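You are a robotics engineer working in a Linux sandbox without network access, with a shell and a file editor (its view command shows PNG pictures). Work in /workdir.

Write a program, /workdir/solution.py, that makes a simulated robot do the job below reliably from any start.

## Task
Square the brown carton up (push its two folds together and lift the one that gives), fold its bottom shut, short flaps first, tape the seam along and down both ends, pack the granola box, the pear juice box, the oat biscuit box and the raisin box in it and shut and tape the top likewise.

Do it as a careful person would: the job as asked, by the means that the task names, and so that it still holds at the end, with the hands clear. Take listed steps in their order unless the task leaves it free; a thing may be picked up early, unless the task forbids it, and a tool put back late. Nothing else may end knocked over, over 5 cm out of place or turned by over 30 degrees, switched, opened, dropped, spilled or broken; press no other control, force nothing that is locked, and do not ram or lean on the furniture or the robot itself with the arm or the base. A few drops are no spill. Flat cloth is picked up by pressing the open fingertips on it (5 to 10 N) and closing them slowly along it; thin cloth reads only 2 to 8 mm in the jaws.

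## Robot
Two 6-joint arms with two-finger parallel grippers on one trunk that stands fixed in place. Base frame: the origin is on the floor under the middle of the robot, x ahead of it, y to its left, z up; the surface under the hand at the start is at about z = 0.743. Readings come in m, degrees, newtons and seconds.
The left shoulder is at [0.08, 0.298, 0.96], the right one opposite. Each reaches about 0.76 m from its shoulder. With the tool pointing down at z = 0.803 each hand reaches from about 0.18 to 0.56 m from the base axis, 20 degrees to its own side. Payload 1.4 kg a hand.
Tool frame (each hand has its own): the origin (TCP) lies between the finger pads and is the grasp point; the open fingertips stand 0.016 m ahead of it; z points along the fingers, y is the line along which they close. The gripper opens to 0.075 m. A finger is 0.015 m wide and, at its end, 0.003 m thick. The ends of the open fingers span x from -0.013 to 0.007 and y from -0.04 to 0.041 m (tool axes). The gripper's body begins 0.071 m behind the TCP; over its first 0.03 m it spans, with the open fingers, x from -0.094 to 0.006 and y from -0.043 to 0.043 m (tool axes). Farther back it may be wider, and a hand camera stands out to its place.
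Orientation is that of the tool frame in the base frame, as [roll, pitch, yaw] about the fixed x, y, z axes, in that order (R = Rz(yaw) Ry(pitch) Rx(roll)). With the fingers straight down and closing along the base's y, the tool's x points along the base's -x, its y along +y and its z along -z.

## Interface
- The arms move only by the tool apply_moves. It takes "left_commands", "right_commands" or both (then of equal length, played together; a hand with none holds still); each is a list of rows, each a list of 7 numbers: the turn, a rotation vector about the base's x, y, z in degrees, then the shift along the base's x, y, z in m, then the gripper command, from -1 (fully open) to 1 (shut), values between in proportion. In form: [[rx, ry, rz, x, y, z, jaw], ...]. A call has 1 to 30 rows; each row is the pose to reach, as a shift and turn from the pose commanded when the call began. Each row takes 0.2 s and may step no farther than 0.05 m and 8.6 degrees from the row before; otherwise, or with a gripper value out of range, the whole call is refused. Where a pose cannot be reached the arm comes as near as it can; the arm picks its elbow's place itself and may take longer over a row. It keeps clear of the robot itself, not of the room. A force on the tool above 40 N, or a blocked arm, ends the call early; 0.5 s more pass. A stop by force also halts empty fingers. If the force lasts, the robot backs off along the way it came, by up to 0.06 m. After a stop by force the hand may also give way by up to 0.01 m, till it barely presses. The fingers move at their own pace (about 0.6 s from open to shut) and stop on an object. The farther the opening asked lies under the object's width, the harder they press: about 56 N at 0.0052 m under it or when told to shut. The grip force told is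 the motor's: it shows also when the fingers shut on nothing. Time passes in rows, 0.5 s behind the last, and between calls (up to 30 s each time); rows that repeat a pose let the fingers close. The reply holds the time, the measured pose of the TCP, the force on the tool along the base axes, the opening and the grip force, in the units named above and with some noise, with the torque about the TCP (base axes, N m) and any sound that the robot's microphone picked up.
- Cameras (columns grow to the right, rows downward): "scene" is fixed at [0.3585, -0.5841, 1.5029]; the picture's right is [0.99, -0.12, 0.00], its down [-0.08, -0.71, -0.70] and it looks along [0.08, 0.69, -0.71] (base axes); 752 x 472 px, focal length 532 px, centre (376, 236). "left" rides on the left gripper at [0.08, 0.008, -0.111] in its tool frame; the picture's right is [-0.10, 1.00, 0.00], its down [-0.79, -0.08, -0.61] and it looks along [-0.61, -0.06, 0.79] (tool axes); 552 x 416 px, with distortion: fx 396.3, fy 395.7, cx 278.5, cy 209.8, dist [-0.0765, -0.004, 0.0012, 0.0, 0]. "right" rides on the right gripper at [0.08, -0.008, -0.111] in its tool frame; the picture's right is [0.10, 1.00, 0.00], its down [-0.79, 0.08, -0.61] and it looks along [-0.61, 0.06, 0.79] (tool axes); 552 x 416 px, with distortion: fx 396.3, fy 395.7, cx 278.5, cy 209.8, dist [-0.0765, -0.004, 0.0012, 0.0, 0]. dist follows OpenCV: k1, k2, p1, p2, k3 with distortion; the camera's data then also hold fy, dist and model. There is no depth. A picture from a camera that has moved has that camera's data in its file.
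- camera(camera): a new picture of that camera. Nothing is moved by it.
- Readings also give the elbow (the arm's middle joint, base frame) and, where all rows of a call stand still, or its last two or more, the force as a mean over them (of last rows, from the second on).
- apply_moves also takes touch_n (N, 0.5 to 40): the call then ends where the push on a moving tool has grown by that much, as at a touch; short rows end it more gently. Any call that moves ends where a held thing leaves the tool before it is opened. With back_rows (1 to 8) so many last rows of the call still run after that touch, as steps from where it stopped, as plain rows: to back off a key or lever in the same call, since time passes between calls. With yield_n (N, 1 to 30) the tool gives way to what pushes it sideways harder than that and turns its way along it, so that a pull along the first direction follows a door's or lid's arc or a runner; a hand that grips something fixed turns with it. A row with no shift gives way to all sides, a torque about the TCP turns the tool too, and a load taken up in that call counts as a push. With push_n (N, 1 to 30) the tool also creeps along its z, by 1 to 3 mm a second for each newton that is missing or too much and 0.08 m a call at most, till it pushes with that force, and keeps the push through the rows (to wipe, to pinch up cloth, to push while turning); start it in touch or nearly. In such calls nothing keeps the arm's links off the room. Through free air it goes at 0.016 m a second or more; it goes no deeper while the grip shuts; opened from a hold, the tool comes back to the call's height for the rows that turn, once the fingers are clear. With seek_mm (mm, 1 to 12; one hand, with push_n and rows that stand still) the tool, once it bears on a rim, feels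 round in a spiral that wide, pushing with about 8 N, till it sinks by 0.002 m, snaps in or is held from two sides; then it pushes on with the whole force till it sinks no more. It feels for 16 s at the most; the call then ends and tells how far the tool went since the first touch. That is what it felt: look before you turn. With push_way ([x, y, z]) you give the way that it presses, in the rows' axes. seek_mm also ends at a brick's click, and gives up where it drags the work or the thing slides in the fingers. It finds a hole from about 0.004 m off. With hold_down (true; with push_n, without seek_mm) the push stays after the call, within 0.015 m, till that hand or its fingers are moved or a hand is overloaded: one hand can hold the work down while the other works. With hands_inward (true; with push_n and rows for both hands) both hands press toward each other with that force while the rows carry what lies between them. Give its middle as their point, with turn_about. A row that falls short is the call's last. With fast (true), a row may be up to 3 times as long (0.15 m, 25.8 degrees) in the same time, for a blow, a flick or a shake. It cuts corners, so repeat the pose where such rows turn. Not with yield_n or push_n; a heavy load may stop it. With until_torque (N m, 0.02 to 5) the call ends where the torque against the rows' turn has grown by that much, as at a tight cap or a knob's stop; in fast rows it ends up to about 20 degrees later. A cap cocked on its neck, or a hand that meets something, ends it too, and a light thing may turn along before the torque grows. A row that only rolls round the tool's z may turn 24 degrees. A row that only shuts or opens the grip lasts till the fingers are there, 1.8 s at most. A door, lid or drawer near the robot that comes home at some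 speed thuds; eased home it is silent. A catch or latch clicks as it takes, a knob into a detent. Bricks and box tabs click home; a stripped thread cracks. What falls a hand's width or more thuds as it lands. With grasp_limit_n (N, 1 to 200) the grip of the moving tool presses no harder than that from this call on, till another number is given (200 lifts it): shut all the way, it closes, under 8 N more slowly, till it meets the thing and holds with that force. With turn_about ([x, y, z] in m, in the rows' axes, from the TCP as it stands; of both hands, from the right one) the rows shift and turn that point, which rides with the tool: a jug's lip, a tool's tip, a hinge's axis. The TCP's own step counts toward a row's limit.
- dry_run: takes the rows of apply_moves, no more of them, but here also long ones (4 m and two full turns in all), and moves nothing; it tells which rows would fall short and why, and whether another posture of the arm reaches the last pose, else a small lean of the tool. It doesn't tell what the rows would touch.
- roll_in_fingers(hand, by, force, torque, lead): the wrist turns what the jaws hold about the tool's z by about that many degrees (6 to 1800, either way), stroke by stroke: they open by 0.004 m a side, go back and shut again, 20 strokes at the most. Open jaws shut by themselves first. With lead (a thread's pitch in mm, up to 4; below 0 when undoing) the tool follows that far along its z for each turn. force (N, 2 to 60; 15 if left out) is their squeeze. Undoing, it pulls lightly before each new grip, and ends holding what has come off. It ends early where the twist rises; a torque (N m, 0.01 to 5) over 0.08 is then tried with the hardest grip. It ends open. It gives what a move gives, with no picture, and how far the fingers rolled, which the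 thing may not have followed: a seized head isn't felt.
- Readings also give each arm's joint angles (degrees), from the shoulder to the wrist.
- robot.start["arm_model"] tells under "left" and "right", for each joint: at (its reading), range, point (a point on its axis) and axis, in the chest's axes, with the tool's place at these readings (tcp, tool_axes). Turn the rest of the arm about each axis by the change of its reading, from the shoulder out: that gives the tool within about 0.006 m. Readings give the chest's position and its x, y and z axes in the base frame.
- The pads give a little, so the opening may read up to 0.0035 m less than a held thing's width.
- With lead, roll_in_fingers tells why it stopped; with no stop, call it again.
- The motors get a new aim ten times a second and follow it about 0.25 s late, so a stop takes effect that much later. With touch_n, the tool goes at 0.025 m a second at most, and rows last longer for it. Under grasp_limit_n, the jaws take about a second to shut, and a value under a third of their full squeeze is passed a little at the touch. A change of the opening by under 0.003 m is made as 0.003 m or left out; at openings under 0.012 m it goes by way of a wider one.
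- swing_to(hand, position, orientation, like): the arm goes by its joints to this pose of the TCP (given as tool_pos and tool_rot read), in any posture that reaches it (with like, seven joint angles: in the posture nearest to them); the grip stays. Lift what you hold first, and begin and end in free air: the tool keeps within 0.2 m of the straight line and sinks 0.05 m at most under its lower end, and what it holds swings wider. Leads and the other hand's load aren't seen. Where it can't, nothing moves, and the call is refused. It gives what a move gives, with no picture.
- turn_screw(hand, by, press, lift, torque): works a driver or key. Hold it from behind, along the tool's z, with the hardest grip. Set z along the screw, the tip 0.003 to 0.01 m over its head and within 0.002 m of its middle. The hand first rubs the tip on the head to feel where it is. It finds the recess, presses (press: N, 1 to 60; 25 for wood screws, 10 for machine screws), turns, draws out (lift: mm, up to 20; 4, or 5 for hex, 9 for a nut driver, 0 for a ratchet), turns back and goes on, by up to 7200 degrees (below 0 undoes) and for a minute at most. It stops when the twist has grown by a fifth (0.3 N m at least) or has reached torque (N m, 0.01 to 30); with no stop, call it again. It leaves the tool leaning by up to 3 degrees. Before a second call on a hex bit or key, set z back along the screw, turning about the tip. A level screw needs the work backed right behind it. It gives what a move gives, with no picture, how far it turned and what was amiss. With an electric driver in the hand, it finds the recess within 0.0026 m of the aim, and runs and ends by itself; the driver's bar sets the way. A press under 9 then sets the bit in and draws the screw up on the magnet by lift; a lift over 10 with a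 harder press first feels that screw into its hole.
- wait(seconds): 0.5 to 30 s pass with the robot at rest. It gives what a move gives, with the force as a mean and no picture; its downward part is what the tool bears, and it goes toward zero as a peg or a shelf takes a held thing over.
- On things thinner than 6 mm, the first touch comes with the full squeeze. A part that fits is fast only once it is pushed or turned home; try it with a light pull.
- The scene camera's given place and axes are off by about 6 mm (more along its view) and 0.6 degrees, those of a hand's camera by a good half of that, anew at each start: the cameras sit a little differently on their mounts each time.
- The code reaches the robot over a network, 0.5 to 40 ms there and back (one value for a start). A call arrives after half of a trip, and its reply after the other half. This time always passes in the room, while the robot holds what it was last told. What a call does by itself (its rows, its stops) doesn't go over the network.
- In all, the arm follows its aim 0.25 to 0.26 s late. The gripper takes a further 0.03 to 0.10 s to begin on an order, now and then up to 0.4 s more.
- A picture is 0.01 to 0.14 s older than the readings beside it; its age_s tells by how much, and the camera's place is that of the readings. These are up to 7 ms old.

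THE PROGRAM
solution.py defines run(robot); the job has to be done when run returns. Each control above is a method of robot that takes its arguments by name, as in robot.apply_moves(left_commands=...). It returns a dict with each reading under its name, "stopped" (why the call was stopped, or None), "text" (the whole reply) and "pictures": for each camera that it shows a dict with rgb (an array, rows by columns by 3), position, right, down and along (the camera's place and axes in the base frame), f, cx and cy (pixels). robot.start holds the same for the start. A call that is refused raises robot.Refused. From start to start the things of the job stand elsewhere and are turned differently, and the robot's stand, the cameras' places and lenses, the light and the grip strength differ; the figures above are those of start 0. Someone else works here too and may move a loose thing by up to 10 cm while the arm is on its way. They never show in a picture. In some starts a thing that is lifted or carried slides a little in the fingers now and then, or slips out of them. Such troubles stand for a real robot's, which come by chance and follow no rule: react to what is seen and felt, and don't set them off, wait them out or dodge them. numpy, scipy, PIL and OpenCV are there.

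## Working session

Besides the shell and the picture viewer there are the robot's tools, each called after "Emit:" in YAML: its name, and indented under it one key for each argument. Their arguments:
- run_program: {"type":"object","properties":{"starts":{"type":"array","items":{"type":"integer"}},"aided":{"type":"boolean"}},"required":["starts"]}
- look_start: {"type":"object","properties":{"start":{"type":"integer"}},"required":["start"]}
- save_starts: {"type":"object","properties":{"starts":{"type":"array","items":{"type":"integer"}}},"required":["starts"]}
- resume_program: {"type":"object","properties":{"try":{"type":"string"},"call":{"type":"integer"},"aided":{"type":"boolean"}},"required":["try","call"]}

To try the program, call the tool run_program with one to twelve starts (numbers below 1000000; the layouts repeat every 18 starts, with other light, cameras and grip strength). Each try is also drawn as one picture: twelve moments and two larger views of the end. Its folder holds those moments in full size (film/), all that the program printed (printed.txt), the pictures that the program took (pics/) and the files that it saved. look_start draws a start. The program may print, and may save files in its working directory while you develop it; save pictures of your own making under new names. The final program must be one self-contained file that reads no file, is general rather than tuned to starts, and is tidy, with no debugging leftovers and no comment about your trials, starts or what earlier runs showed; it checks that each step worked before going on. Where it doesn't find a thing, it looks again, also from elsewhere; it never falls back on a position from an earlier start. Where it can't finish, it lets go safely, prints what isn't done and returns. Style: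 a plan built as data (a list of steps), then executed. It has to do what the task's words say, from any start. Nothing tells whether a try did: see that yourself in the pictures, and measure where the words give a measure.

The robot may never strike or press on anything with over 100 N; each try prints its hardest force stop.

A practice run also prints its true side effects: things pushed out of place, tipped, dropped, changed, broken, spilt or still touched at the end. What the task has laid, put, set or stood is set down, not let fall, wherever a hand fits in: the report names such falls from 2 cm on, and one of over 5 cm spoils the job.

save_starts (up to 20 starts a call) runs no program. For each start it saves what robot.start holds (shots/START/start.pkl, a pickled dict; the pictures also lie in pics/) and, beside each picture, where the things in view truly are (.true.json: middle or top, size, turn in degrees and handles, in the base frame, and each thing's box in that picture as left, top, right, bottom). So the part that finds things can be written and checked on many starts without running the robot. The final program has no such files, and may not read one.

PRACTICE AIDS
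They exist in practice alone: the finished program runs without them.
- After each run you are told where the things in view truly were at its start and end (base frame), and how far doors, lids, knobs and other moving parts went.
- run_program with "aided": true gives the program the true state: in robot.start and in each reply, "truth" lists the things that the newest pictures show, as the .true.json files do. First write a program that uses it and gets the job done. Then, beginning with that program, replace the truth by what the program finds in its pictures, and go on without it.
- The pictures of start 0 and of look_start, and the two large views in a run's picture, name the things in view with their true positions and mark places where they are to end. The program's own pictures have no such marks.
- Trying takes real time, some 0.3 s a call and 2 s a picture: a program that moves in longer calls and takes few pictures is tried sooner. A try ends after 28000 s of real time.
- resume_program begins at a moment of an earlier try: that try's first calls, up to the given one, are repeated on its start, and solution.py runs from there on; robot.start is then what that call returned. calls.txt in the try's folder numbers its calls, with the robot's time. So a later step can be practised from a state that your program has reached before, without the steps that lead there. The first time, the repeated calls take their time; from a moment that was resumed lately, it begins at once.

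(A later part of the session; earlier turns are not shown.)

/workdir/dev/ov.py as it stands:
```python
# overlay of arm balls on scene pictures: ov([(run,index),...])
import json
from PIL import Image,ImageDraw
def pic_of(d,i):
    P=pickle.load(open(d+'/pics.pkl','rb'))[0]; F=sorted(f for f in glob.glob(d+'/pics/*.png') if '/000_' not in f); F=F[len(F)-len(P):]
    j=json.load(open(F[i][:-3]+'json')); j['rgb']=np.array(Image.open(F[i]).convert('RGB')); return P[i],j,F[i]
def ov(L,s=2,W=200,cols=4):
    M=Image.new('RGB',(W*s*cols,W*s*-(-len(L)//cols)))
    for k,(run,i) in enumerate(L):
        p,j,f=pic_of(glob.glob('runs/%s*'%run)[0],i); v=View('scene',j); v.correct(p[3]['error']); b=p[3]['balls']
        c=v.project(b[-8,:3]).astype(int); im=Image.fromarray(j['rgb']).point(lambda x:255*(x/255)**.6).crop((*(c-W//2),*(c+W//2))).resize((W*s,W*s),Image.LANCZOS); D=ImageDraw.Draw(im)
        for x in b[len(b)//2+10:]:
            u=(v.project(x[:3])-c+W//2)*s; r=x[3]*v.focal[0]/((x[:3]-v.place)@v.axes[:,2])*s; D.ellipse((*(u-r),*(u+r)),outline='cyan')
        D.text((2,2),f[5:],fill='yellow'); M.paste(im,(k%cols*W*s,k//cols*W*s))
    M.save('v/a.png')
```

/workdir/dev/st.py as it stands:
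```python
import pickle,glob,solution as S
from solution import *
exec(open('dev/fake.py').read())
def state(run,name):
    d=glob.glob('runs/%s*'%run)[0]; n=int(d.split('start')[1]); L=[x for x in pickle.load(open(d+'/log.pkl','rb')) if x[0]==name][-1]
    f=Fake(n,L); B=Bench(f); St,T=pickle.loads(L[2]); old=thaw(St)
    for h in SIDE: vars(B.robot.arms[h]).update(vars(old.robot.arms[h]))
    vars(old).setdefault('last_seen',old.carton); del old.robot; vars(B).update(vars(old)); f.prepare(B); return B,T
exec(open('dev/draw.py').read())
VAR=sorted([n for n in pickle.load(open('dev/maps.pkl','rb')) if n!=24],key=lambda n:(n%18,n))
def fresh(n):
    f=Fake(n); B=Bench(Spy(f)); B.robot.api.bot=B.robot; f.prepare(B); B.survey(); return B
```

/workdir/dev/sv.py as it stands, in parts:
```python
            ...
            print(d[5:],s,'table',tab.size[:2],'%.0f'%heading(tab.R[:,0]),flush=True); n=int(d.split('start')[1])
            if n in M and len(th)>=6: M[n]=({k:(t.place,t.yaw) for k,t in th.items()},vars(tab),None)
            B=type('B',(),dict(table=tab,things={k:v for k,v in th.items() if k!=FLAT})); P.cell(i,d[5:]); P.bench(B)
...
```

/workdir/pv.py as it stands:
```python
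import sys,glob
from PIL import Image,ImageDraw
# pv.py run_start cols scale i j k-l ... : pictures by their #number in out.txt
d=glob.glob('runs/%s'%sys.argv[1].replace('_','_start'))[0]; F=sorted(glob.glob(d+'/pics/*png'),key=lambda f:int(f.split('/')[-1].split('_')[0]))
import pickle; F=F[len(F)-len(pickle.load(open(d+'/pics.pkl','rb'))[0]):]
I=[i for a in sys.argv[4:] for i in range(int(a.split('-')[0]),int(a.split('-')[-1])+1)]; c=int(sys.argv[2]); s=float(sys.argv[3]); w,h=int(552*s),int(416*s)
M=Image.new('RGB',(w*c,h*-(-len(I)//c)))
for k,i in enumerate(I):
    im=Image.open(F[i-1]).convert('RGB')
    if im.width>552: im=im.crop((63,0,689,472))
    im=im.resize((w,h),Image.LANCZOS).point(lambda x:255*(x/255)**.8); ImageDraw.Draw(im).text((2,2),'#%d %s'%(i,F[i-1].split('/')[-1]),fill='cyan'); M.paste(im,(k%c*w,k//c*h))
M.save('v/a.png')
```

Emit:
run_program:
  starts: [7,11,89,21,29,106,92]
  aided: true

```text
start 7: the program ran to its end; ended at 17 s after 20 calls; force stops 0; side effects: none; picture: runs/088_start7/film.png
truly, at the start (base frame, m): brown carton middle [0.422, 0.107, 0.733], turned -27.0 degrees; granola box middle [0.271, 0.372, 0.749], turned -155.0 degrees; brown carton inside top [0.402, 0.067, 0.82], turned -27.0 degrees; pear juice box middle [0.173, 0.437, 0.749], turned 97.0 degrees; oat biscuit box middle [0.397, 0.466, 0.746], turned 75.0 degrees; raisin box middle [0.477, 0.576, 0.743], turned -147.0 degrees; brown carton left bottom flap middle [0.35, 0.043, 0.74], turned to 0.0 degrees (shut 90.0, open 0.0); brown carton front bottom flap middle [0.38, 0.023, 0.733], turned to 0.0 degrees (shut 90.0, open 0.0); brown carton left wall middle [0.391, 0.123, 0.74], turned to 2.0 degrees (shut 90.0, open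 0.0); brown carton left top flap middle [0.431, 0.203, 0.74], turned to 0.0 degrees (shut 90.0, open 0.0); brown carton front top flap middle [0.464, 0.191, 0.733], turned to 0.0 degrees (shut 90.0, open 0.0); brown carton back bottom flap middle [0.532, -0.053, 0.743], turned to 0.0 degrees (shut 90.0, open 0.0); brown carton back wall middle [0.574, 0.031, 0.743], turned to 178.0 degrees (shut 90.0, open 0.0); brown carton back top flap middle [0.616, 0.115, 0.743], turned to 0.0 degrees (shut 90.0, open 0.0)
truly, at the end (base frame, m): brown carton middle [0.422, 0.107, 0.733], turned -27.0 degrees; granola box middle [0.271, 0.372, 0.749], turned -155.0 degrees; brown carton inside top [0.402, 0.067, 0.82], turned -27.0 degrees; pear juice box middle [0.173, 0.437, 0.749], turned 97.0 degrees; oat biscuit box middle [0.397, 0.466, 0.746], turned 75.0 degrees; raisin box middle [0.477, 0.576, 0.743], turned -147.0 degrees; brown carton left wall middle [0.391, 0.123, 0.74], turned to 2.0 degrees (shut 90.0, open 0.0); brown carton left bottom flap middle [0.35, 0.043, 0.74], turned to 0.0 degrees (shut 90.0, open 0.0); brown carton left top flap middle [0.431, 0.203, 0.74], turned to 0.0 degrees (shut 90.0, open 0.0); brown carton front bottom flap middle [0.38, 0.023, 0.733], turned to 0.0 degrees (shut 90.0, open 0.0); brown carton front top flap middle [0.464, 0.191, 0.733], turned to 0.0 degrees (shut 90.0, open 0.0); brown carton back bottom flap middle [0.532, -0.053, 0.743], turned to 0.0 degrees (shut 90.0, open 0.0)
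truly, parts that move: brown carton left bottom flap turns from 90 (shut) to 0 (open) degrees: 0 at the start, 0 to 0 on the way, 0 at the end; brown carton front bottom flap turns from 90 (shut) to 0 (open) degrees: 0 at the start, 0 to 0 on the way, 0 at the end; brown carton left wall turns from 90 (shut) to 0 (open) degrees: 2 at the start, 2 to 2 on the way, 2 at the end; brown carton left top flap turns from 90 (shut) to 0 (open) degrees: 0 at the start, 0 to 0 on the way, 0 at the end; brown carton front top flap turns from 90 (shut) to 0 (open) degrees: 0 at the start, 0 to 0 on the way, 0 at the end; brown carton back bottom flap turns from 90 (shut) to 0 (open) degrees: 0 at the start, 0 to 0 on the way, 0 at the end; brown carton back wall turns from 90 (shut) to 0 (open) degrees: 178 at the start, 178 to 178 on the way, 178 at the end; brown carton back top flap turns from 90 (shut) to 0 (open) degrees: 0 at the start, 0 to 0 on the way, 0 at the end

start 11: the program ran to its end; ended at 20 s after 20 calls; force stops 0; side effects: none; picture: runs/088_start11/film.png
truly, at the start (base frame, m): brown carton middle [0.353, -0.126, 0.75], turned -149.0 degrees; granola box middle [0.69, 0.018, 0.767], turned 14.0 degrees; brown carton inside top [0.33, -0.088, 0.837], turned -149.0 degrees; pear juice box middle [0.363, 0.12, 0.767], turned -122.0 degrees; oat biscuit box middle [0.633, -0.071, 0.764], turned -38.0 degrees; raisin box middle [0.49, 0.172, 0.761], turned -73.0 degrees; brown carton left wall middle [0.383, -0.108, 0.757], turned to 2.0 degrees (shut 90.0, open 0.0); brown carton front bottom flap middle [0.304, -0.046, 0.75], turned to 0.0 degrees (shut 90.0, open 0.0); brown carton left bottom flap middle [0.336, -0.031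, 0.757], turned to 0.0 degrees (shut 90.0, open 0.0); brown carton back wall middle [0.208, -0.215, 0.76], turned to 178.0 degrees (shut 90.0, open 0.0); brown carton front top flap middle [0.402, -0.206, 0.75], turned to 0.0 degrees (shut 90.0, open 0.0); brown carton left top flap middle [0.43, -0.185, 0.757], turned to 0.0 degrees (shut 90.0, open 0.0); brown carton back bottom flap middle [0.159, -0.135, 0.76], turned to 0.0 degrees (shut 90.0, open 0.0); brown carton back top flap middle [0.257, -0.295, 0.76], turned to 0.0 degrees (shut 90.0, open 0.0); leaflet middle [0.538, -0.353, 0.881], turned -135.0 degrees
truly, at the end (base frame, m): brown carton middle [0.353, -0.126, 0.75], turned -149.0 degrees; granola box middle [0.69, 0.018, 0.767], turned 14.0 degrees; brown carton inside top [0.33, -0.088, 0.837], turned -149.0 degrees; pear juice box middle [0.363, 0.12, 0.767], turned -122.0 degrees; oat biscuit box middle [0.633, -0.071, 0.764], turned -38.0 degrees; raisin box middle [0.49, 0.172, 0.761], turned -73.0 degrees; brown carton back wall middle [0.208, -0.215, 0.76], turned to 178.0 degrees (shut 90.0, open 0.0); brown carton back top flap middle [0.257, -0.295, 0.76], turned to 0.0 degrees (shut 90.0, open 0.0); brown carton back bottom flap middle [0.159, -0.135, 0.76], turned to 0.0 degrees (shut 90.0, open 0.0); brown carton front top flap middle [0.402, -0.206, 0.75], turned to 0.0 degrees (shut 90.0, open 0.0); brown carton left wall middle [0.383, -0.108, 0.757], turned to 2.0 degrees (shut 90.0, open 0.0); brown carton front bottom flap middle [0.304, -0.046, 0.75], turned to 0.0 degrees (shut 90.0, open 0.0); brown carton left top flap middle [0.43, -0.185, 0.757], turned to 0.0 degrees (shut 90.0, open 0.0); brown carton left bottom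 flap middle [0.336, -0.031, 0.757], turned to 0.0 degrees (shut 90.0, open 0.0); leaflet middle [0.538, -0.353, 0.881], turned -135.0 degrees; red tape gun middle [0.178, -0.573, 0.778], turned -9.0 degrees
truly, parts that move: brown carton left wall turns from 90 (shut) to 0 (open) degrees: 2 at the start, 2 to 2 on the way, 2 at the end; brown carton front bottom flap turns from 90 (shut) to 0 (open) degrees: 0 at the start, 0 to 0 on the way, 0 at the end; brown carton left bottom flap turns from 90 (shut) to 0 (open) degrees: 0 at the start, 0 to 0 on the way, 0 at the end; brown carton back wall turns from 90 (shut) to 0 (open) degrees: 178 at the start, 178 to 178 on the way, 178 at the end; brown carton front top flap turns from 90 (shut) to 0 (open) degrees: 0 at the start, 0 to 0 on the way, 0 at the end; brown carton left top flap turns from 90 (shut) to 0 (open) degrees: 0 at the start, 0 to 0 on the way, 0 at the end; brown carton back bottom flap turns from 90 (shut) to 0 (open) degrees: 0 at the start, 0 to 0 on the way, 0 at the end; brown carton back top flap turns from 90 (shut) to 0 (open) degrees: 0 at the start, 0 to 0 on the way, 0 at the end

start 89: the program ran to its end; ended at 17 s after 20 calls; force stops 0; side effects: none; picture: runs/088_start89/film.png
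truly, at the start (base frame, m): brown carton middle [0.381, -0.224, 0.747], turned -114.0 degrees; granola box middle [0.347, 0.036, 0.763], turned -151.0 degrees; brown carton inside top [0.34, -0.206, 0.834], turned -114.0 degrees; pear juice box middle [0.59, 0.128, 0.763], turned 142.0 degrees; oat biscuit box middle [0.556, -0.1, 0.76], turned -27.0 degrees; raisin box middle [0.64, -0.013, 0.757], turned -157.0 degrees; brown carton left wall middle [0.395, -0.192, 0.754], turned to 2.0 degrees (shut 90.0, open 0.0); brown carton left bottom flap middle [0.313, -0.155, 0.754], turned to 0.0 degrees (shut 90.0, open 0.0); brown carton front bottom flap middle [0.295, -0.186, 0.747], turned to 0.0 degrees (shut 90.0, open 0.0); brown carton left top flap middle [0.477, -0.228, 0.754], turned to 0.0 degrees (shut 90.0, open 0.0); brown carton front top flap middle [0.466, -0.262, 0.747], turned to 0.0 degrees (shut 90.0, open 0.0); brown carton back wall middle [0.312, -0.379, 0.757], turned to 178.0 degrees (shut 90.0, open 0.0); brown carton back bottom flap middle [0.226, -0.341, 0.757], turned to 0.0 degrees (shut 90.0, open 0.0); brown carton back top flap middle [0.398, -0.417, 0.757], turned to 0.0 degrees (shut 90.0, open 0.0); leaflet middle [0.605, -0.444, 0.878], turned -128.0 degrees
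truly, at the end (base frame, m): brown carton middle [0.381, -0.224, 0.747], turned -114.0 degrees; granola box middle [0.347, 0.036, 0.763], turned -151.0 degrees; brown carton inside top [0.34, -0.206, 0.834], turned -114.0 degrees; pear juice box middle [0.59, 0.128, 0.763], turned 142.0 degrees; oat biscuit box middle [0.556, -0.1, 0.76], turned -27.0 degrees; raisin box middle [0.64, -0.013, 0.757], turned -157.0 degrees; brown carton front bottom flap middle [0.295, -0.186, 0.747], turned to 0.0 degrees (shut 90.0, open 0.0); brown carton left bottom flap middle [0.313, -0.155, 0.754], turned to 0.0 degrees (shut 90.0, open 0.0); brown carton back bottom flap middle [0.226, -0.341, 0.757], turned to 0.0 degrees (shut 90.0, open 0.0); brown carton right bottom flap middle [0.215, -0.375, 0.75], turned to -0.0 degrees (shut 90.0, open 0.0); brown carton left wall middle [0.395, -0.192, 0.754], turned to 2.0 degrees (shut 90.0, open 0.0); brown carton back wall middle [0.312, -0.379, 0.757], turned to 178.0 degrees (shut 90.0, open 0.0); brown carton left top flap middle [0.477, -0.228, 0.754], turned to 0.0 degrees (shut 90.0, open 0.0); brown carton front top flap middle [0.466, -0.262, 0.747], turned to 0.0 degrees (shut 90.0, open 0.0); brown carton back top flap middle [0.398, -0.417, 0.757], turned to 0.0 degrees (shut 90.0, open 0.0)
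truly, parts that move: brown carton left wall turns from 90 (shut) to 0 (open) degrees: 2 at the start, 2 to 2 on the way, 2 at the end; brown carton left bottom flap turns from 90 (shut) to 0 (open) degrees: 0 at the start, 0 to 0 on the way, 0 at the end; brown carton front bottom flap turns from 90 (shut) to 0 (open) degrees: 0 at the start, 0 to 0 on the way, 0 at the end; brown carton left top flap turns from 90 (shut) to 0 (open) degrees: 0 at the start, 0 to 0 on the way, 0 at the end; brown carton front top flap turns from 90 (shut) to 0 (open) degrees: 0 at the start, 0 to 0 on the way, 0 at the end; brown carton back wall turns from 90 (shut) to 0 (open) degrees: 178 at the start, 178 to 178 on the way, 178 at the end; brown carton back bottom flap turns from 90 (shut) to 0 (open) degrees: 0 at the start, 0 to 0 on the way, 0 at the end; brown carton back top flap turns from 90 (shut) to 0 (open) degrees: 0 at the start, 0 to 0 on the way, 0 at the end

start 21: the program ran to its end; ended at 20 s after 20 calls; force stops 0; side effects: none; picture: runs/088_start21/film.png
truly, at the start (base frame, m): brown carton middle [0.484, -0.186, 0.749], turned -100.0 degrees; granola box middle [0.429, 0.091, 0.766], turned 172.0 degrees; brown carton inside top [0.44, -0.178, 0.836], turned -100.0 degrees; pear juice box middle [0.491, 0.217, 0.766], turned -103.0 degrees; oat biscuit box middle [0.663, 0.006, 0.763], turned 170.0 degrees; raisin box middle [0.556, 0.002, 0.76], turned -91.0 degrees; brown carton front bottom flap middle [0.391, -0.169, 0.749], turned to 0.0 degrees (shut 90.0, open 0.0); brown carton left bottom flap middle [0.401, -0.136, 0.756], turned to 0.0 degrees (shut 90.0, open 0.0); brown carton back bottom flap middle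 [0.362, -0.337, 0.759], turned to 0.0 degrees (shut 90.0, open 0.0); brown carton right bottom flap middle [0.36, -0.372, 0.752], turned to -0.0 degrees (shut 90.0, open 0.0); brown carton left wall middle [0.49, -0.151, 0.756], turned to 2.0 degrees (shut 90.0, open 0.0); brown carton back wall middle [0.455, -0.353, 0.759], turned to 178.0 degrees (shut 90.0, open 0.0); brown carton right wall middle [0.449, -0.388, 0.752], turned to 2.0 degrees (shut 90.0, open 0.0); brown carton left top flap middle [0.578, -0.166, 0.756], turned to 0.0 degrees (shut 90.0, open 0.0); brown carton front top flap middle [0.576, -0.202, 0.749], turned to 0.0 degrees (shut 90.0, open 0.0); brown carton back top flap middle [0.547, -0.369, 0.759], turned to 0.0 degrees (shut 90.0, open 0.0)
truly, at the end (base frame, m): granola box middle [0.429, 0.091, 0.766], turned 172.0 degrees; brown carton inside top [0.44, -0.178, 0.836], turned -100.0 degrees; pear juice box middle [0.491, 0.217, 0.766], turned -103.0 degrees; oat biscuit box middle [0.663, 0.006, 0.763], turned 170.0 degrees; raisin box middle [0.556, 0.002, 0.76], turned -91.0 degrees; brown carton front bottom flap middle [0.391, -0.169, 0.749], turned to 0.0 degrees (shut 90.0, open 0.0); brown carton left bottom flap middle [0.401, -0.136, 0.756], turned to 0.0 degrees (shut 90.0, open 0.0); brown carton back bottom flap middle [0.362, -0.337, 0.759], turned to 0.0 degrees (shut 90.0, open 0.0); brown carton right bottom flap middle [0.36, -0.372, 0.752], turned to -0.0 degrees (shut 90.0, open 0.0); brown carton left wall middle [0.49, -0.151, 0.756], turned to 2.0 degrees (shut 90.0, open 0.0); brown carton back wall middle [0.455, -0.353, 0.759], turned to 178.0 degrees (shut 90.0, open 0.0); brown carton right wall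 middle [0.449, -0.388, 0.752], turned to 2.0 degrees (shut 90.0, open 0.0); brown carton left top flap middle [0.578, -0.166, 0.756], turned to 0.0 degrees (shut 90.0, open 0.0); brown carton front top flap middle [0.576, -0.202, 0.749], turned to 0.0 degrees (shut 90.0, open 0.0)
truly, parts that move: brown carton front bottom flap turns from 90 (shut) to 0 (open) degrees: 0 at the start, 0 to 0 on the way, 0 at the end; brown carton left bottom flap turns from 90 (shut) to 0 (open) degrees: 0 at the start, 0 to 0 on the way, 0 at the end; brown carton back bottom flap turns from 90 (shut) to 0 (open) degrees: 0 at the start, 0 to 0 on the way, 0 at the end; brown carton right bottom flap turns from 90 (shut) to 0 (open) degrees: -0 at the start, -0 to -0 on the way, -0 at the end; brown carton left wall turns from 90 (shut) to 0 (open) degrees: 2 at the start, 2 to 2 on the way, 2 at the end; brown carton back wall turns from 90 (shut) to 0 (open) degrees: 178 at the start, 178 to 178 on the way, 178 at the end; brown carton right wall turns from 90 (shut) to 0 (open) degrees: 2 at the start, 2 to 2 on the way, 2 at the end; brown carton left top flap turns from 90 (shut) to 0 (open) degrees: 0 at the start, 0 to 0 on the way, 0 at the end

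start 29: the program ran to its end; ended at 73 s after 64 calls; force stops 0; side effects: none; picture: runs/088_start29/film.png
truly, at the start (base frame, m): brown carton middle [0.486, -0.12, 0.741], turned -104.0 degrees; granola box middle [0.622, 0.221, 0.758], turned 59.0 degrees; brown carton inside top [0.443, -0.109, 0.828], turned -104.0 degrees; pear juice box middle [0.318, 0.061, 0.758], turned -77.0 degrees; oat biscuit box middle [0.645, 0.117, 0.755], turned 7.0 degrees; raisin box middle [0.372, 0.188, 0.752], turned -28.0 degrees; brown carton back bottom flap middle [0.355, -0.263, 0.751], turned to 0.0 degrees (shut 90.0, open 0.0); brown carton front bottom flap middle [0.395, -0.098, 0.741], turned to 0.0 degrees (shut 90.0, open 0.0); brown carton left bottom flap middle [0.407, -0.065, 0.748], turned to 0.0 degrees (shut 90.0, open 0.0); brown carton right bottom flap middle [0.35, -0.298, 0.744], turned to -0.0 degrees (shut 90.0, open 0.0); brown carton back wall middle [0.446, -0.285, 0.751], turned to 178.0 degrees (shut 90.0, open 0.0); brown carton left wall middle [0.494, -0.086, 0.748], turned to 2.0 degrees (shut 90.0, open 0.0); brown carton right wall middle [0.438, -0.319, 0.744], turned to 2.0 degrees (shut 90.0, open 0.0); brown carton back top flap middle [0.537, -0.307, 0.751], turned to 0.0 degrees (shut 90.0, open 0.0); brown carton front top flap middle [0.577, -0.142, 0.741], turned to 0.0 degrees (shut 90.0, open 0.0); brown carton left top flap middle [0.582, -0.107, 0.748], turned to 0.0 degrees (shut 90.0, open 0.0)
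truly, at the end (base frame, m): brown carton middle [0.486, -0.12, 0.741], turned -104.0 degrees; granola box middle [0.622, 0.221, 0.758], turned 59.0 degrees; brown carton inside top [0.443, -0.109, 0.828], turned -104.0 degrees; pear juice box middle [0.318, 0.061, 0.758], turned -77.0 degrees; oat biscuit box middle [0.645, 0.117, 0.755], turned 7.0 degrees; raisin box middle [0.372, 0.188, 0.752], turned -28.0 degrees; brown carton back bottom flap middle [0.355, -0.263, 0.751], turned to 0.0 degrees (shut 90.0, open 0.0); brown carton right bottom flap middle [0.35, -0.298, 0.744], turned to -0.0 degrees (shut 90.0, open 0.0); brown carton back wall middle [0.446, -0.285, 0.751], turned to 178.0 degrees (shut 90.0, open 0.0); brown carton front bottom flap middle [0.395, -0.098, 0.741], turned to 0.0 degrees (shut 90.0, open 0.0); brown carton right wall middle [0.438, -0.319, 0.744], turned to 2.0 degrees (shut 90.0, open 0.0); brown carton left bottom flap middle [0.407, -0.065, 0.748], turned to 0.0 degrees (shut 90.0, open 0.0); brown carton left wall middle [0.494, -0.086, 0.748], turned to 2.0 degrees (shut 90.0, open 0.0); brown carton back top flap middle [0.537, -0.307, 0.751], turned to 0.0 degrees (shut 90.0, open 0.0); brown carton right top flap middle [0.525, -0.34, 0.744], turned to -0.0 degrees (shut 90.0, open 0.0)
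truly, parts that move: brown carton back bottom flap turns from 90 (shut) to 0 (open) degrees: 0 at the start, 0 to 0 on the way, 0 at the end; brown carton front bottom flap turns from 90 (shut) to 0 (open) degrees: 0 at the start, 0 to 0 on the way, 0 at the end; brown carton left bottom flap turns from 90 (shut) to 0 (open) degrees: 0 at the start, 0 to 0 on the way, 0 at the end; brown carton right bottom flap turns from 90 (shut) to 0 (open) degrees: -0 at the start, -0 to -0 on the way, -0 at the end; brown carton back wall turns from 90 (shut) to 0 (open) degrees: 178 at the start, 178 to 178 on the way, 178 at the end; brown carton left wall turns from 90 (shut) to 0 (open) degrees: 2 at the start, 2 to 2 on the way, 2 at the end; brown carton right wall turns from 90 (shut) to 0 (open) degrees: 2 at the start, 2 to 2 on the way, 2 at the end; brown carton back top flap turns from 90 (shut) to 0 (open) degrees: 0 at the start, 0 to 0 on the way, 0 at the end

start 106: the program ran to its end; ended at 19 s after 20 calls; force stops 0; side effects: none; picture: runs/088_start106/film.png
truly, at the start (base frame, m): brown carton middle [0.357, -0.147, 0.749], turned -106.0 degrees; granola box middle [0.4, 0.081, 0.765], turned -29.0 degrees; brown carton inside top [0.314, -0.135, 0.835], turned -106.0 degrees; pear juice box middle [0.451, 0.242, 0.765], turned 18.0 degrees; oat biscuit box middle [0.621, 0.16, 0.762], turned -11.0 degrees; raisin box middle [0.551, -0.007, 0.759], turned 112.0 degrees; brown carton front bottom flap middle [0.267, -0.122, 0.749], turned to 0.0 degrees (shut 90.0, open 0.0); brown carton left bottom flap middle [0.28, -0.089, 0.756], turned to 0.0 degrees (shut 90.0, open 0.0); brown carton left wall middle [0.367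, -0.114, 0.756], turned to 2.0 degrees (shut 90.0, open 0.0); brown carton back bottom flap middle [0.221, -0.286, 0.759], turned to 0.0 degrees (shut 90.0, open 0.0); brown carton back wall middle [0.311, -0.311, 0.759], turned to 178.0 degrees (shut 90.0, open 0.0); brown carton left top flap middle [0.453, -0.138, 0.756], turned to 0.0 degrees (shut 90.0, open 0.0); brown carton front top flap middle [0.447, -0.173, 0.749], turned to 0.0 degrees (shut 90.0, open 0.0); brown carton right bottom flap middle [0.215, -0.32, 0.752], turned to -0.0 degrees (shut 90.0, open 0.0); brown carton right wall middle [0.302, -0.345, 0.752], turned to 2.0 degrees (shut 90.0, open 0.0); brown carton back top flap middle [0.402, -0.336, 0.759], turned to 0.0 degrees (shut 90.0, open 0.0)
truly, at the end (base frame, m): granola box middle [0.4, 0.081, 0.765], turned -29.0 degrees; brown carton inside top [0.314, -0.135, 0.835], turned -106.0 degrees; pear juice box middle [0.451, 0.242, 0.765], turned 18.0 degrees; oat biscuit box middle [0.621, 0.16, 0.762], turned -11.0 degrees; raisin box middle [0.551, -0.007, 0.759], turned 112.0 degrees; brown carton back bottom flap middle [0.221, -0.286, 0.759], turned to 0.0 degrees (shut 90.0, open 0.0); brown carton right bottom flap middle [0.215, -0.32, 0.752], turned to -0.0 degrees (shut 90.0, open 0.0); brown carton front bottom flap middle [0.267, -0.122, 0.749], turned to 0.0 degrees (shut 90.0, open 0.0); brown carton back wall middle [0.311, -0.311, 0.759], turned to 178.0 degrees (shut 90.0, open 0.0); brown carton left bottom flap middle [0.28, -0.089, 0.756], turned to 0.0 degrees (shut 90.0, open 0.0); brown carton right wall middle [0.302, -0.345, 0.752], turned to 2.0 degrees (shut 90.0, open 0.0); brown carton left wall middle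 [0.367, -0.114, 0.756], turned to 2.0 degrees (shut 90.0, open 0.0); brown carton back top flap middle [0.402, -0.336, 0.759], turned to 0.0 degrees (shut 90.0, open 0.0); brown carton right top flap middle [0.388, -0.369, 0.752], turned to -0.0 degrees (shut 90.0, open 0.0); brown carton front top flap middle [0.447, -0.173, 0.749], turned to 0.0 degrees (shut 90.0, open 0.0); brown carton left top flap middle [0.453, -0.138, 0.756], turned to 0.0 degrees (shut 90.0, open 0.0)
truly, parts that move: brown carton front bottom flap turns from 90 (shut) to 0 (open) degrees: 0 at the start, 0 to 0 on the way, 0 at the end; brown carton left bottom flap turns from 90 (shut) to 0 (open) degrees: 0 at the start, 0 to 0 on the way, 0 at the end; brown carton left wall turns from 90 (shut) to 0 (open) degrees: 2 at the start, 2 to 2 on the way, 2 at the end; brown carton back bottom flap turns from 90 (shut) to 0 (open) degrees: 0 at the start, 0 to 0 on the way, 0 at the end; brown carton back wall turns from 90 (shut) to 0 (open) degrees: 178 at the start, 178 to 178 on the way, 178 at the end; brown carton left top flap turns from 90 (shut) to 0 (open) degrees: 0 at the start, 0 to 0 on the way, 0 at the end; brown carton front top flap turns from 90 (shut) to 0 (open) degrees: 0 at the start, 0 to 0 on the way, 0 at the end; brown carton right bottom flap turns from 90 (shut) to 0 (open) degrees: -0 at the start, -0 to -0 on the way, -0 at the end

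start 92: the program ran to its end; ended at 19 s after 20 calls; force stops 0; side effects: none; picture: runs/088_start92/film.png
truly, at the start (base frame, m): brown carton middle [0.521, -0.155, 0.751], turned -104.0 degrees; granola box middle [0.525, 0.086, 0.767], turned 45.0 degrees; brown carton inside top [0.478, -0.144, 0.837], turned -104.0 degrees; pear juice box middle [0.515, 0.224, 0.767], turned -29.0 degrees; oat biscuit box middle [0.678, 0.029, 0.764], turned 21.0 degrees; raisin box middle [0.666, 0.144, 0.761], turned 98.0 degrees; brown carton front bottom flap middle [0.43, -0.132, 0.751], turned to 0.0 degrees (shut 90.0, open 0.0); brown carton left bottom flap middle [0.442, -0.099, 0.758], turned to 0.0 degrees (shut 90.0, open 0.0); brown carton back bottom flap middle [0.39, -0.297, 0.76], turned to 0.0 degrees (shut 90.0, open 0.0); brown carton right bottom flap middle [0.385, -0.332, 0.754], turned to -0.0 degrees (shut 90.0, open 0.0); brown carton left wall middle [0.53, -0.12, 0.758], turned to 2.0 degrees (shut 90.0, open 0.0); brown carton back wall middle [0.481, -0.32, 0.76], turned to 178.0 degrees (shut 90.0, open 0.0); brown carton right wall middle [0.473, -0.354, 0.754], turned to 2.0 degrees (shut 90.0, open 0.0); brown carton left top flap middle [0.617, -0.142, 0.758], turned to 0.0 degrees (shut 90.0, open 0.0); brown carton front top flap middle [0.612, -0.177, 0.751], turned to 0.0 degrees (shut 90.0, open 0.0); brown carton back top flap middle [0.572, -0.342, 0.76], turned to 0.0 degrees (shut 90.0, open 0.0)
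truly, at the end (base frame, m): granola box middle [0.525, 0.086, 0.767], turned 45.0 degrees; brown carton inside top [0.478, -0.144, 0.837], turned -104.0 degrees; pear juice box middle [0.515, 0.224, 0.767], turned -29.0 degrees; oat biscuit box middle [0.678, 0.029, 0.764], turned 21.0 degrees; raisin box middle [0.666, 0.144, 0.761], turned 98.0 degrees; brown carton back bottom flap middle [0.39, -0.297, 0.76], turned to 0.0 degrees (shut 90.0, open 0.0); brown carton right bottom flap middle [0.385, -0.332, 0.754], turned to -0.0 degrees (shut 90.0, open 0.0); brown carton front bottom flap middle [0.43, -0.132, 0.751], turned to 0.0 degrees (shut 90.0, open 0.0); brown carton left bottom flap middle [0.442, -0.099, 0.758], turned to 0.0 degrees (shut 90.0, open 0.0); brown carton back wall middle [0.481, -0.32, 0.76], turned to 178.0 degrees (shut 90.0, open 0.0); brown carton right wall middle [0.473, -0.354, 0.754], turned to 2.0 degrees (shut 90.0, open 0.0); brown carton left wall middle [0.53, -0.12, 0.758], turned to 2.0 degrees (shut 90.0, open 0.0)
truly, parts that move: brown carton front bottom flap turns from 90 (shut) to 0 (open) degrees: 0 at the start, 0 to 0 on the way, 0 at the end; brown carton left bottom flap turns from 90 (shut) to 0 (open) degrees: 0 at the start, 0 to 0 on the way, 0 at the end; brown carton back bottom flap turns from 90 (shut) to 0 (open) degrees: 0 at the start, 0 to 0 on the way, 0 at the end; brown carton right bottom flap turns from 90 (shut) to 0 (open) degrees: -0 at the start, -0 to -0 on the way, -0 at the end; brown carton left wall turns from 90 (shut) to 0 (open) degrees: 2 at the start, 2 to 2 on the way, 2 at the end; brown carton back wall turns from 90 (shut) to 0 (open) degrees: 178 at the start, 178 to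 178 on the way, 178 at the end; brown carton right wall turns from 90 (shut) to 0 (open) degrees: 2 at the start, 2 to 2 on the way, 2 at the end; brown carton left top flap turns from 90 (shut) to 0 (open) degrees: 0 at the start, 0 to 0 on the way, 0 at the end
```

```bash
cd /workdir && sed -i 's/if n in M and len(th)>=6/if len(th)>=6/' dev/sv.py && python3 dev/sv.py 088_7 088_11 088_89 088_21 088_29 088_106 088_92; cat runs/088_start29/out.txt | head -20; grep -n "maps.pkl" -A12 dev/fake.py | head -40
```

```text
088_start7 gran -3,-3,-1 | pear -4,-2,-1 | oat  -2,-3,0 | rais -2,-5,-2 | tape ? | leaf ? | flat [-3. -3. -2.] 0 table [0.65 1.18] 34
088_start11 gran -2,-1,6 | pear -2,-1,1 | oat  -1,0,5 | rais -0,-1,-1 | tape -5,-6,0 | leaf -9,-0,0 | flat [-4.  0. -3.] 0 table [0.7  0.57] -36
088_start89 gran -6,-1,-1 | pear -4,-2,-0 | oat  -6,-2,-0 | rais -5,-2,-2 | tape -11,-3,-0 | leaf 2,-62,1 | flat [-9. -2.  2.] -0 table [0.69 1.21] -38
088_start21 gran 1,-3,-0 | pear 2,-2,-0 | oat  2,-1,0 | rais 1,-1,-0 | tape 7,-2,-1 | leaf ? | flat [-1. -3. -6.] 0 table [0.7  1.19] -10
088_start29 gran -0,0,1 | pear -1,-1,-0 | oat  -0,-0,-1 | rais 0,-0,0 | tape MISSING | leaf ? | flat [-3. -0. -1.] 0 table [0.69 1.22] 8
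088_start106 gran -0,6,1 | pear -2,7,1 | oat  0,8,0 | rais 2,6,2 | tape 3,-8,3 | leaf ? | flat [ 0.  3. -1.] 1 table [0.69 1.2 ] -8
088_start92 gran 1,-14,-0 | pear 1,-13,-1 | oat  3,-9,2 | rais 2,-13,-5 | tape ? | leaf ? | flat [  1. -10.  -8.] 0 table [0.69 1.19] -2
look the table over: not found: tape gun
== mark fail1 18.6 cpu 6
== mark rec1 27.1 cpu 6
look the table over: not found: tape gun
== mark fail2 45.5 cpu 12
== mark rec2 54.2 cpu 12
== mark survey 72.6 cpu 18
gran 1,3,1 | pear -0,1,0 | oat  1,3,0 | rais 1,1,0 | z 1 {'left': array([ 0.3,  2.7, -1.8]), 'right': array([0.6, 5. , 2.4])}
   peek#42 t=73 | err [-1.  3. -0.] -0 wall 2.0 
== mark end 72.6 cpu 18
10:            th,tab,_=pickle.load(open('dev/maps.pkl','rb'))[s.n]; B.table=S.Block(**tab); B.things={k:S.Thing(k,*v) for k,v in th.items()}
11-            f=B.things.pop(S.FLAT); B.z=f.place[2]; B.carton=B.last_seen=S.Carton(f.place,S.wrap(f.yaw+90)); B.gun_home=B.things.get(S.GUN); B.look()
12-        B.survey=survey; S.check_tape=lambda b: b.look(); S.Roller.sight=lambda r: r.bench.robot.move(right=r.at(*S.IN_SIGHT))
13-        B.spot=lambda *a: True; B.view=lambda *a: None
14-    def apply_moves(s,**k):
15-        for h in S.SIDE:
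16-            if h+'_commands' in k:
17-                a=s.B.robot.arms[h]; p,R=S.forward(h,a.q); s.d[h+'_tool_pos']=p; s.d[h+'_tool_rot']=S.Rotation.from_matrix(R).as_euler('xyz',degrees=True)
18-                w=[0.0217 if n==S.GUN else S.SIZE[n][1]-0.003 for n,t in s.B.things.items() if t.blocks()[0].distance(p)<0.005]
19-                s.d[h+'_opening']=a.opening or (s.d[h+'_opening'] if a.weight else w[0] if w else 0.0027); n=len(k[h+'_commands'])
20-        s.d['time_s']=round(s.d['time_s']+0.2*n+0.5,1)
21-        return dict(s.d)
22-    def camera(s,**k): return dict(s.d)
```

View /workdir/v/a.png

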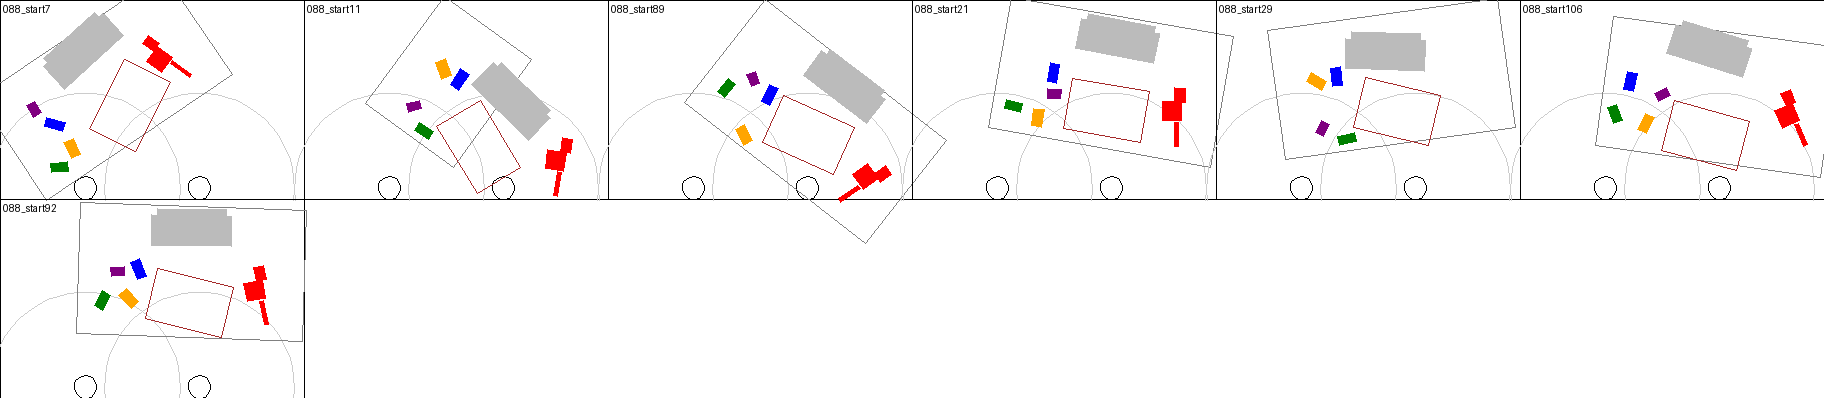

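```bash
cd /workdir && sed -n 1,274p src/d_things.py
```

```text
# ---------------------------------------------------------------- the things and how they look

LENGTH, WIDTH, HEIGHT, FLAP = 0.244, 0.174, 0.101, 0.085     # the carton, between its creases
CARD = 0.0035
FLAT, GUN, LEAFLET = 'flat carton', 'tape gun', 'leaflet'
BOXES = ['granola box', 'pear juice box', 'oat biscuit box', 'raisin box']
SIZE = {'granola box': vec(0.095, 0.055, 0.036), 'pear juice box': vec(0.09, 0.05, 0.036),
        'oat biscuit box': vec(0.10, 0.052, 0.03), 'raisin box': vec(0.07, 0.048, 0.024),
        FLAT: vec(0.41, 0.27, 0.013), GUN: vec(0.307, 0.125, 0.058), LEAFLET: vec(0.42, 0.193, 0.265)}
# Parts of the gun as it lies on its side: x runs from the handle to the head, y toward the roll.
HANDLE, HANDLE_SIZE = vec(-0.09, -0.0185, 0.029), vec(0.125, 0.022, 0.026)
ROLL, ROLL_RADIUS, HUB_RADIUS = vec(0.032, 0.0075, 0.029), 0.055, 0.037
ROLLER, ROLLER_RADIUS = vec(0.141, -0.05, 0.029), 0.0125
# Lowest and highest tones, measured from the tone of the table.
COLOUR = {'table': [(-0.45, -0.06, -0.075), (0.3, 0.075, 0.1)],
          'card': [(-1.9, 0.08, 0.05), (0.0, 0.36, 0.5)],
          FLAT: [(-0.85, 0.11, 0.12), (-0.1, 0.27, 0.38)],
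          GUN: [(-2, 0.29, -0.16), (0.3, 2, 0.15)],
          'granola box': [(-2, 0.2, 0.66), (0.3, 0.6, 2)],
          'pear juice box': [(-2, -1, 0.1), (0.3, -0.16, 2)],
          'oat biscuit box': [(-2, -1, -1), (0.3, -0.15, -0.32)],
          'raisin box': [(-2, 0.22, -1.2), (0.3, 1.2, -0.24)]}


def looks_like(name, tones):
    low, high = COLOUR[name]
    return np.all((tones > low) & (tones < high), axis=-1)


def cuboid(block):
    """The top and the four sides of a block."""
    x, y, z = (block.R * block.size).T
    low = block.centre - (x + y + z) / 2
    return np.array([panel(low + z, x, y), panel(low, x, z), panel(low, y, z), panel(low + y, x, z), panel(low + x, y, z)])


def rim(centre, radius):
    """A level circle, made of narrow panels."""
    corners = [centre + 1.01 * radius * Rz(a)[:, 0] for a in np.linspace(0, 360, 17)]
    return np.array([panel(a, b - a, 0.0005 * np.cross(UP, unit(b - a))) for a, b in zip(corners, corners[1:])])


@dataclass
class Thing:
    """Something that lies on the table; place is the middle of its underside."""
    name: str
    place: np.ndarray
    yaw: float

    def at(self, local):
        return self.place + local @ Rz(self.yaw).T

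    def blocks(self):
        size, R = SIZE[self.name], Rz(self.yaw)
        if self.name == GUN:
            return [Block(self.at(HANDLE), R, HANDLE_SIZE), Block(self.at(ROLL), R, vec(0.1, 0.1, 0.058)),
                    Block(self.at(ROLLER + vec(-0.025, 0.015, 0)), R, vec(0.075, 0.055, 0.058))]
        if self.name == LEAFLET:
            return [Block(self.at(vec(0, -0.02, 0.13)), R @ Rx(-30), vec(0.42, 0.01, 0.305)),
                    Block(self.at(vec(0, 0.04, 0.07)), R, vec(0.36, 0.11, 0.14))]
        return [Block(self.at(UP * size / 2), R, size)]

    def panels(self):
        if self.name == FLAT:
            return self.at(np.array([panel(vec(-0.205, -0.132, 0.007), vec(0.166, 0, 0.005), 0.264 * EY),
                                     panel(vec(-0.033, -0.1355, 0.013), 0.236 * EX, 0.271 * EY)]))
        if self.name == LEAFLET:
            return self.at(panel(vec(-0.21, -0.0965, 0.003), 0.42 * EX, vec(0, 0.153, 0.26)))[None]
        if self.name == GUN:
            rims = [rim(self.at(ROLL + 0.025 * UP), radius) for radius in (ROLL_RADIUS, HUB_RADIUS)]
            return np.concatenate([cuboid(self.blocks()[0]), *rims])
        return cuboid(self.blocks()[0])

    def covers(self, points, margin=0.0):
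        """Which points of the plan lie on the thing's coloured parts."""
        local = ((points - self.place) @ Rz(self.yaw))[..., :2]
        if self.name == GUN:
            return (np.all(np.abs(local - HANDLE[:2]) < HANDLE_SIZE[:2] / 2 + 0.005 + margin, axis=-1)
                    | (np.linalg.norm(local - ROLL[:2], axis=-1) < HUB_RADIUS + margin))
        return np.all(np.abs(local) < SIZE[self.name][:2] / 2 + margin, axis=-1)


CELL = 0.005
GRID = np.stack(np.meshgrid(np.arange(-0.1, 1.15, CELL), np.arange(-1.0, 0.9, CELL), 0.0, indexing='ij'), axis=-1)[:, :, 0]


def top_view(views, name, z):
    """For each cell of the plan at height z, the share of the views that see a colour there, and their number."""
    cells = GRID + z * UP
    votes, count = np.zeros((2, *GRID.shape[:2]), np.float32)
    for view in views:
        shown = view.shows(cells)
        votes += shown * looks_like(name, sample(view.tones, view.project(cells)))
        count += shown
    return votes / np.maximum(count, 1), count


def best_overlay(name, inside, around, z, yaws):
    """The thing laid where its outline best separates the map `inside` from the map `around`."""
    half = int(np.linalg.norm(SIZE[name][:2]) / 2 / CELL) + 6
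    local = GRID[:2 * half + 1, :2 * half + 1] - GRID[half, half]
    results = []
    for yaw in yaws:
        thing = Thing(name, ZERO, yaw)
        body = thing.covers(local)
        border = thing.covers(local, 0.025) & ~body
        score = (cv2.filter2D(inside, -1, np.float32(body / body.sum() - 0.5 * border / border.sum()))
                 + cv2.filter2D(around, -1, np.float32(0.5 * border / border.sum() - 0.5 * body / body.sum())))
        results.append((score.max(), Thing(name, GRID.reshape(-1, 3)[score.argmax()] + z * UP, yaw)))
    return max(results, key=lambda result: result[0])


def gun_overlay(views, z):
    return best_overlay(GUN, top_view(views, GUN, z + 0.047)[0], top_view(views, 'table', z + 0.047)[0], z, range(0, 360, 6))


def table_top(evidence, z):
    """The rectangle of the plan that holds the most evidence of being table."""
    points, weights = GRID[::2, ::2].reshape(-1, 3), evidence[::2, ::2].ravel()
    marks, results = np.arange(-1.5, 1.5, 0.01), []
    for yaw in range(-44, 46):
        local = points @ Rz(yaw)
        middle = np.average(local, axis=0, weights=weights > 0.5)
        spans = [(middle[0] - 0.15, middle[0] + 0.05), None]
        for axis in (1, 0, 1):
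            band = (local[:, 1 - axis] > spans[1 - axis][0]) & (local[:, 1 - axis] < spans[1 - axis][1])
            total = np.r_[0, np.cumsum(np.histogram(local[band, axis], marks, weights=weights[band] - 0.02)[0])]
            end = np.argmax(total - np.minimum.accumulate(total))
            begin = end - np.argmin(total[end::-1])
            spans[axis] = marks[begin], marks[end]
        results.append((total[end] - total[begin], yaw, np.array(spans + [(z - 0.2, z)])))
    _, yaw, spans = max(results, key=lambda result: result[0])
    return Block(Rz(yaw) @ spans.mean(axis=1), Rz(yaw), spans[:, 1] - spans[:, 0])


def patches(view, name, z):
    """Patches of a box's colour that lie on the table: (area, pixel, whether all of it is in view), largest first."""
    mask = cv2.morphologyEx(np.uint8(looks_like(name, view.tones)) * view.free, cv2.MORPH_OPEN, np.ones((2, 2)))
    count, labels = cv2.connectedComponents(cv2.dilate(mask, np.ones((11, 11))))
    found, table = [], looks_like('table', view.tones)
    for label in np.argsort(-np.bincount(labels[mask > 0], minlength=count))[:min(count - 1, 6)]:
        hull = cv2.convexHull(np.argwhere((labels == label) & (mask > 0))[:, ::-1])[:, 0]
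        ground = view.at_height(hull, z)
        area = cv2.contourArea(np.float32(ground[:, :2]))
        ring = ground.mean(axis=0) + np.array([Rz(a)[:, 0] for a in range(0, 360, 10)]) * 0.085
        on_table = sample(np.uint8(table), view.project(ring)[None])[0][view.shows(ring)]
        if 0.0006 < area < 0.016 and on_table.sum() > 0.25 * len(on_table) and ground[:, 0].mean() < 0.95:
            whole = view.shows(view.at_height(hull + 3 * np.sign(hull - hull.mean(axis=0)), z)).all()
            found.append((area, (hull.min(axis=0) + hull.max(axis=0)) / 2, whole))
    return sorted(found, key=lambda patch: -patch[0])


class Eyes:
    """The three cameras, with what has been learnt of their colour cast and their pose errors."""

    def __init__(self):
        self.white = {camera: np.zeros(3, np.float32) for camera in ('scene', *SIDE)}
        self.error = {camera: np.zeros(6) for camera in self.white}

    def adjust(self, view):
        view.tones -= self.white[view.camera]
        view.correct(self.error[view.camera])
        return view

    @staticmethod
    def doubt(views, shared=0.0):
        """Each view's pose is a little off on its own; `shared` adds the error that a camera has in all its views."""
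        own = [np.repeat((1.6, 0.003) if view.camera in SIDE else (0.15, 0.002), 3) for view in views]
        columns = [np.diag(np.concatenate(own))]
        for camera in sorted({view.camera for view in views}) if shared else ():
            size = shared * np.repeat((3.0, 0.002) if camera in SIDE else (0.45, 0.0045), 3)
            columns.append(np.vstack([np.diag(size) * (view.camera == camera) for view in views]))
        return np.hstack(columns)

    def learn_white(self, views, z):
        cells = GRID[80:170:2, 100:260:2].reshape(-1, 3) + z * UP
        for camera in self.white:
            tones = np.vstack([sample(view.tones, view.project(cells)[None])[0][view.shows(cells)]
                               for view in views if view.camera == camera])
            if len(tones) > 100:
                low, high = np.percentile(tones[:, 0], (78, 96))
                self.white[camera] = np.median(tones[(tones[:, 0] >= low) & (tones[:, 0] <= high)], axis=0)
        for view in views:
            view.tones -= self.white[view.camera]

    def align_on_boxes(self, views, z):
        """Rough places of the boxes, and rough errors of the views, from the middles of their colours."""
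        sightings = [(i, name, *found[0][1:]) for i, view in enumerate(views) for name in BOXES
                     if (found := patches(view, name, z + 0.02))]
        names = [name for name in BOXES if any(s[1] == name for s in sightings)]
        first = [np.median([views[i].at_height(pixel, z + 0.02)[:2] for i, n, pixel, _ in sightings if n == name], axis=0)
                 for name in names]
        doubt = self.doubt(views, 1.0)

        def split(x):
            return (dict(zip(names, np.c_[x[doubt.shape[1]:].reshape(-1, 2), [z] * len(names)])),
                    (doubt @ x[:doubt.shape[1]]).reshape(-1, 6))

        def misses(x):
            places, errors = split(x)
            off = np.array([(views[i].project(places[name] + 0.02 * UP, errors[i]) - pixel) / (4 if whole else 20)
                            for i, name, pixel, whole in sightings]).ravel()
            return np.r_[off / (1 + off ** 2 / 4) ** 0.35, x[:doubt.shape[1]]]

        start = np.r_[np.zeros(doubt.shape[1]), np.ravel(first)]
        return split(optimize.least_squares(misses, start, x_scale='jac', max_nfev=15).x)

    def fit_things(self, views, things, spread=(0.01, 4.0), rise=0.001, shared=0.0):
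        """Things moved to where their edges are seen; they rise or sink together."""
        def moved(x):
            return [Thing(t.name, t.place + vec(dx, dy, x[0]), t.yaw + turn)
                    for t, (dx, dy, turn) in zip(things, x[1:].reshape(-1, 3))]

        fit = fit_model(views, lambda x: np.concatenate([t.panels() for t in moved(x)]), np.zeros(1 + 3 * len(things)),
                        [rise] + [spread[0], spread[0], spread[1]] * len(things), self.doubt(views, shared),
                        lambda tones: ~looks_like('table', np.maximum(tones, (-0.4, -9, -9))))
        return moved(fit.values), fit

    def best_of(self, views, guesses, spread):
        results = [self.fit_things(views, [guess], spread) for guess in guesses]
        things, fit = max(results, key=lambda result: result[1].evidence * result[1].support)
        return things[0], fit

    def locate(self, views, name, z, *guesses):
        """A box or the gun, found by its colour and fitted by its edges; None where it is not seen."""
        if name == GUN:
            guesses += gun_overlay(views, z)[1:]
        else:
            seen = [view.at_height(pixel, z + 0.02) for view in views for _, pixel, _ in patches(view, name, z + 0.02)[:2]]
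            places = [p for i, p in enumerate(seen) if all(norm(p - earlier) > 0.012 for earlier in seen[:i])]
            guesses += tuple(Thing(name, p - 0.02 * UP, yaw) for p in places for yaw in range(0, 180, 30))
        if guesses:
            thing, fit = self.best_of(views, guesses, (0.008, 8))
            print('   locate', name, len(guesses), round(fit.support, 2), round(fit.evidence))
            if fit.support > 0.45 and fit.evidence > 5:
                return thing
        return None

    def survey(self, views, z):
        """Everything on the table, and the table's outline; learns the cameras' errors on the way."""
        self.learn_white(views, z)
        places, rough = self.align_on_boxes(views, z)
        for view, error in zip(views, rough):
            view.correct(error)
        things = []
        for name, place in places.items():
            near = sorted((v for v in views if v.shows(place)), key=lambda v: np.linalg.norm(v.place - place))[:4]
            if near:
                things.append(self.best_of(near, [Thing(name, place, yaw) for yaw in range(0, 180, 30)], (0.008, 10))[0])
        bare = top_view(views, 'table', z)[0]
        score, flat = best_overlay(FLAT, top_view(views, FLAT, z + 0.01)[0], bare, z, range(-160, 20, 4))
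        if score > 0.5:
            things.append(self.best_of(views, [flat, replace(flat, yaw=flat.yaw + 180)], (0.01, 3))[0])
        if not things:
            return {}, None
        things, fit = self.fit_things(views, things, (0.005, 2), 0.006, 0.3)
        z = things[0].place[2]
        for view, error in zip(views, fit.errors):
            view.correct(error)
        for camera in self.error:
            self.error[camera] = np.mean([e for v, e in zip(views, rough + fit.errors) if v.camera == camera], axis=0)
        bare, seen = top_view(views, 'table', z)
        score, gun = gun_overlay(views, z)
        if score > 0.58:
            things.append(self.best_of(views, [gun], (0.008, 5))[0])
        known = np.any([thing.covers(GRID, 0.0 if thing.name == FLAT else 0.03) for thing in things], axis=0)
        table = table_top(np.where(known, 0.3, (2 * bare - 1) * np.minimum(seen, 2) / 2), z)
        strange = np.float32((1 - bare) * (seen > 0) * ~known * (table.distance(GRID + table.centre * UP) < -0.015))
        score, leaflet = best_overlay(LEAFLET, strange, bare, z, heading(table.R[:, 0]) - vec(82, 90, 98))
        if score > 0.2:
            guesses = [replace(leaflet, place=leaflet.at(vec(x, y, 0))) for x in (-0.06, 0, 0.06) for y in (-0.04, 0)]
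            things.append(self.best_of(views, guesses, (0.02, 5))[0])
        return {thing.name: thing for thing in things}, table
```

```bash
cd /workdir && python3 pv.py 088_29 4 0.7 2 4 6 8 10 12 34 36; grep -n "def looks_like" -B14 -A12 src/c_view.py
```

```text
(no output)
```

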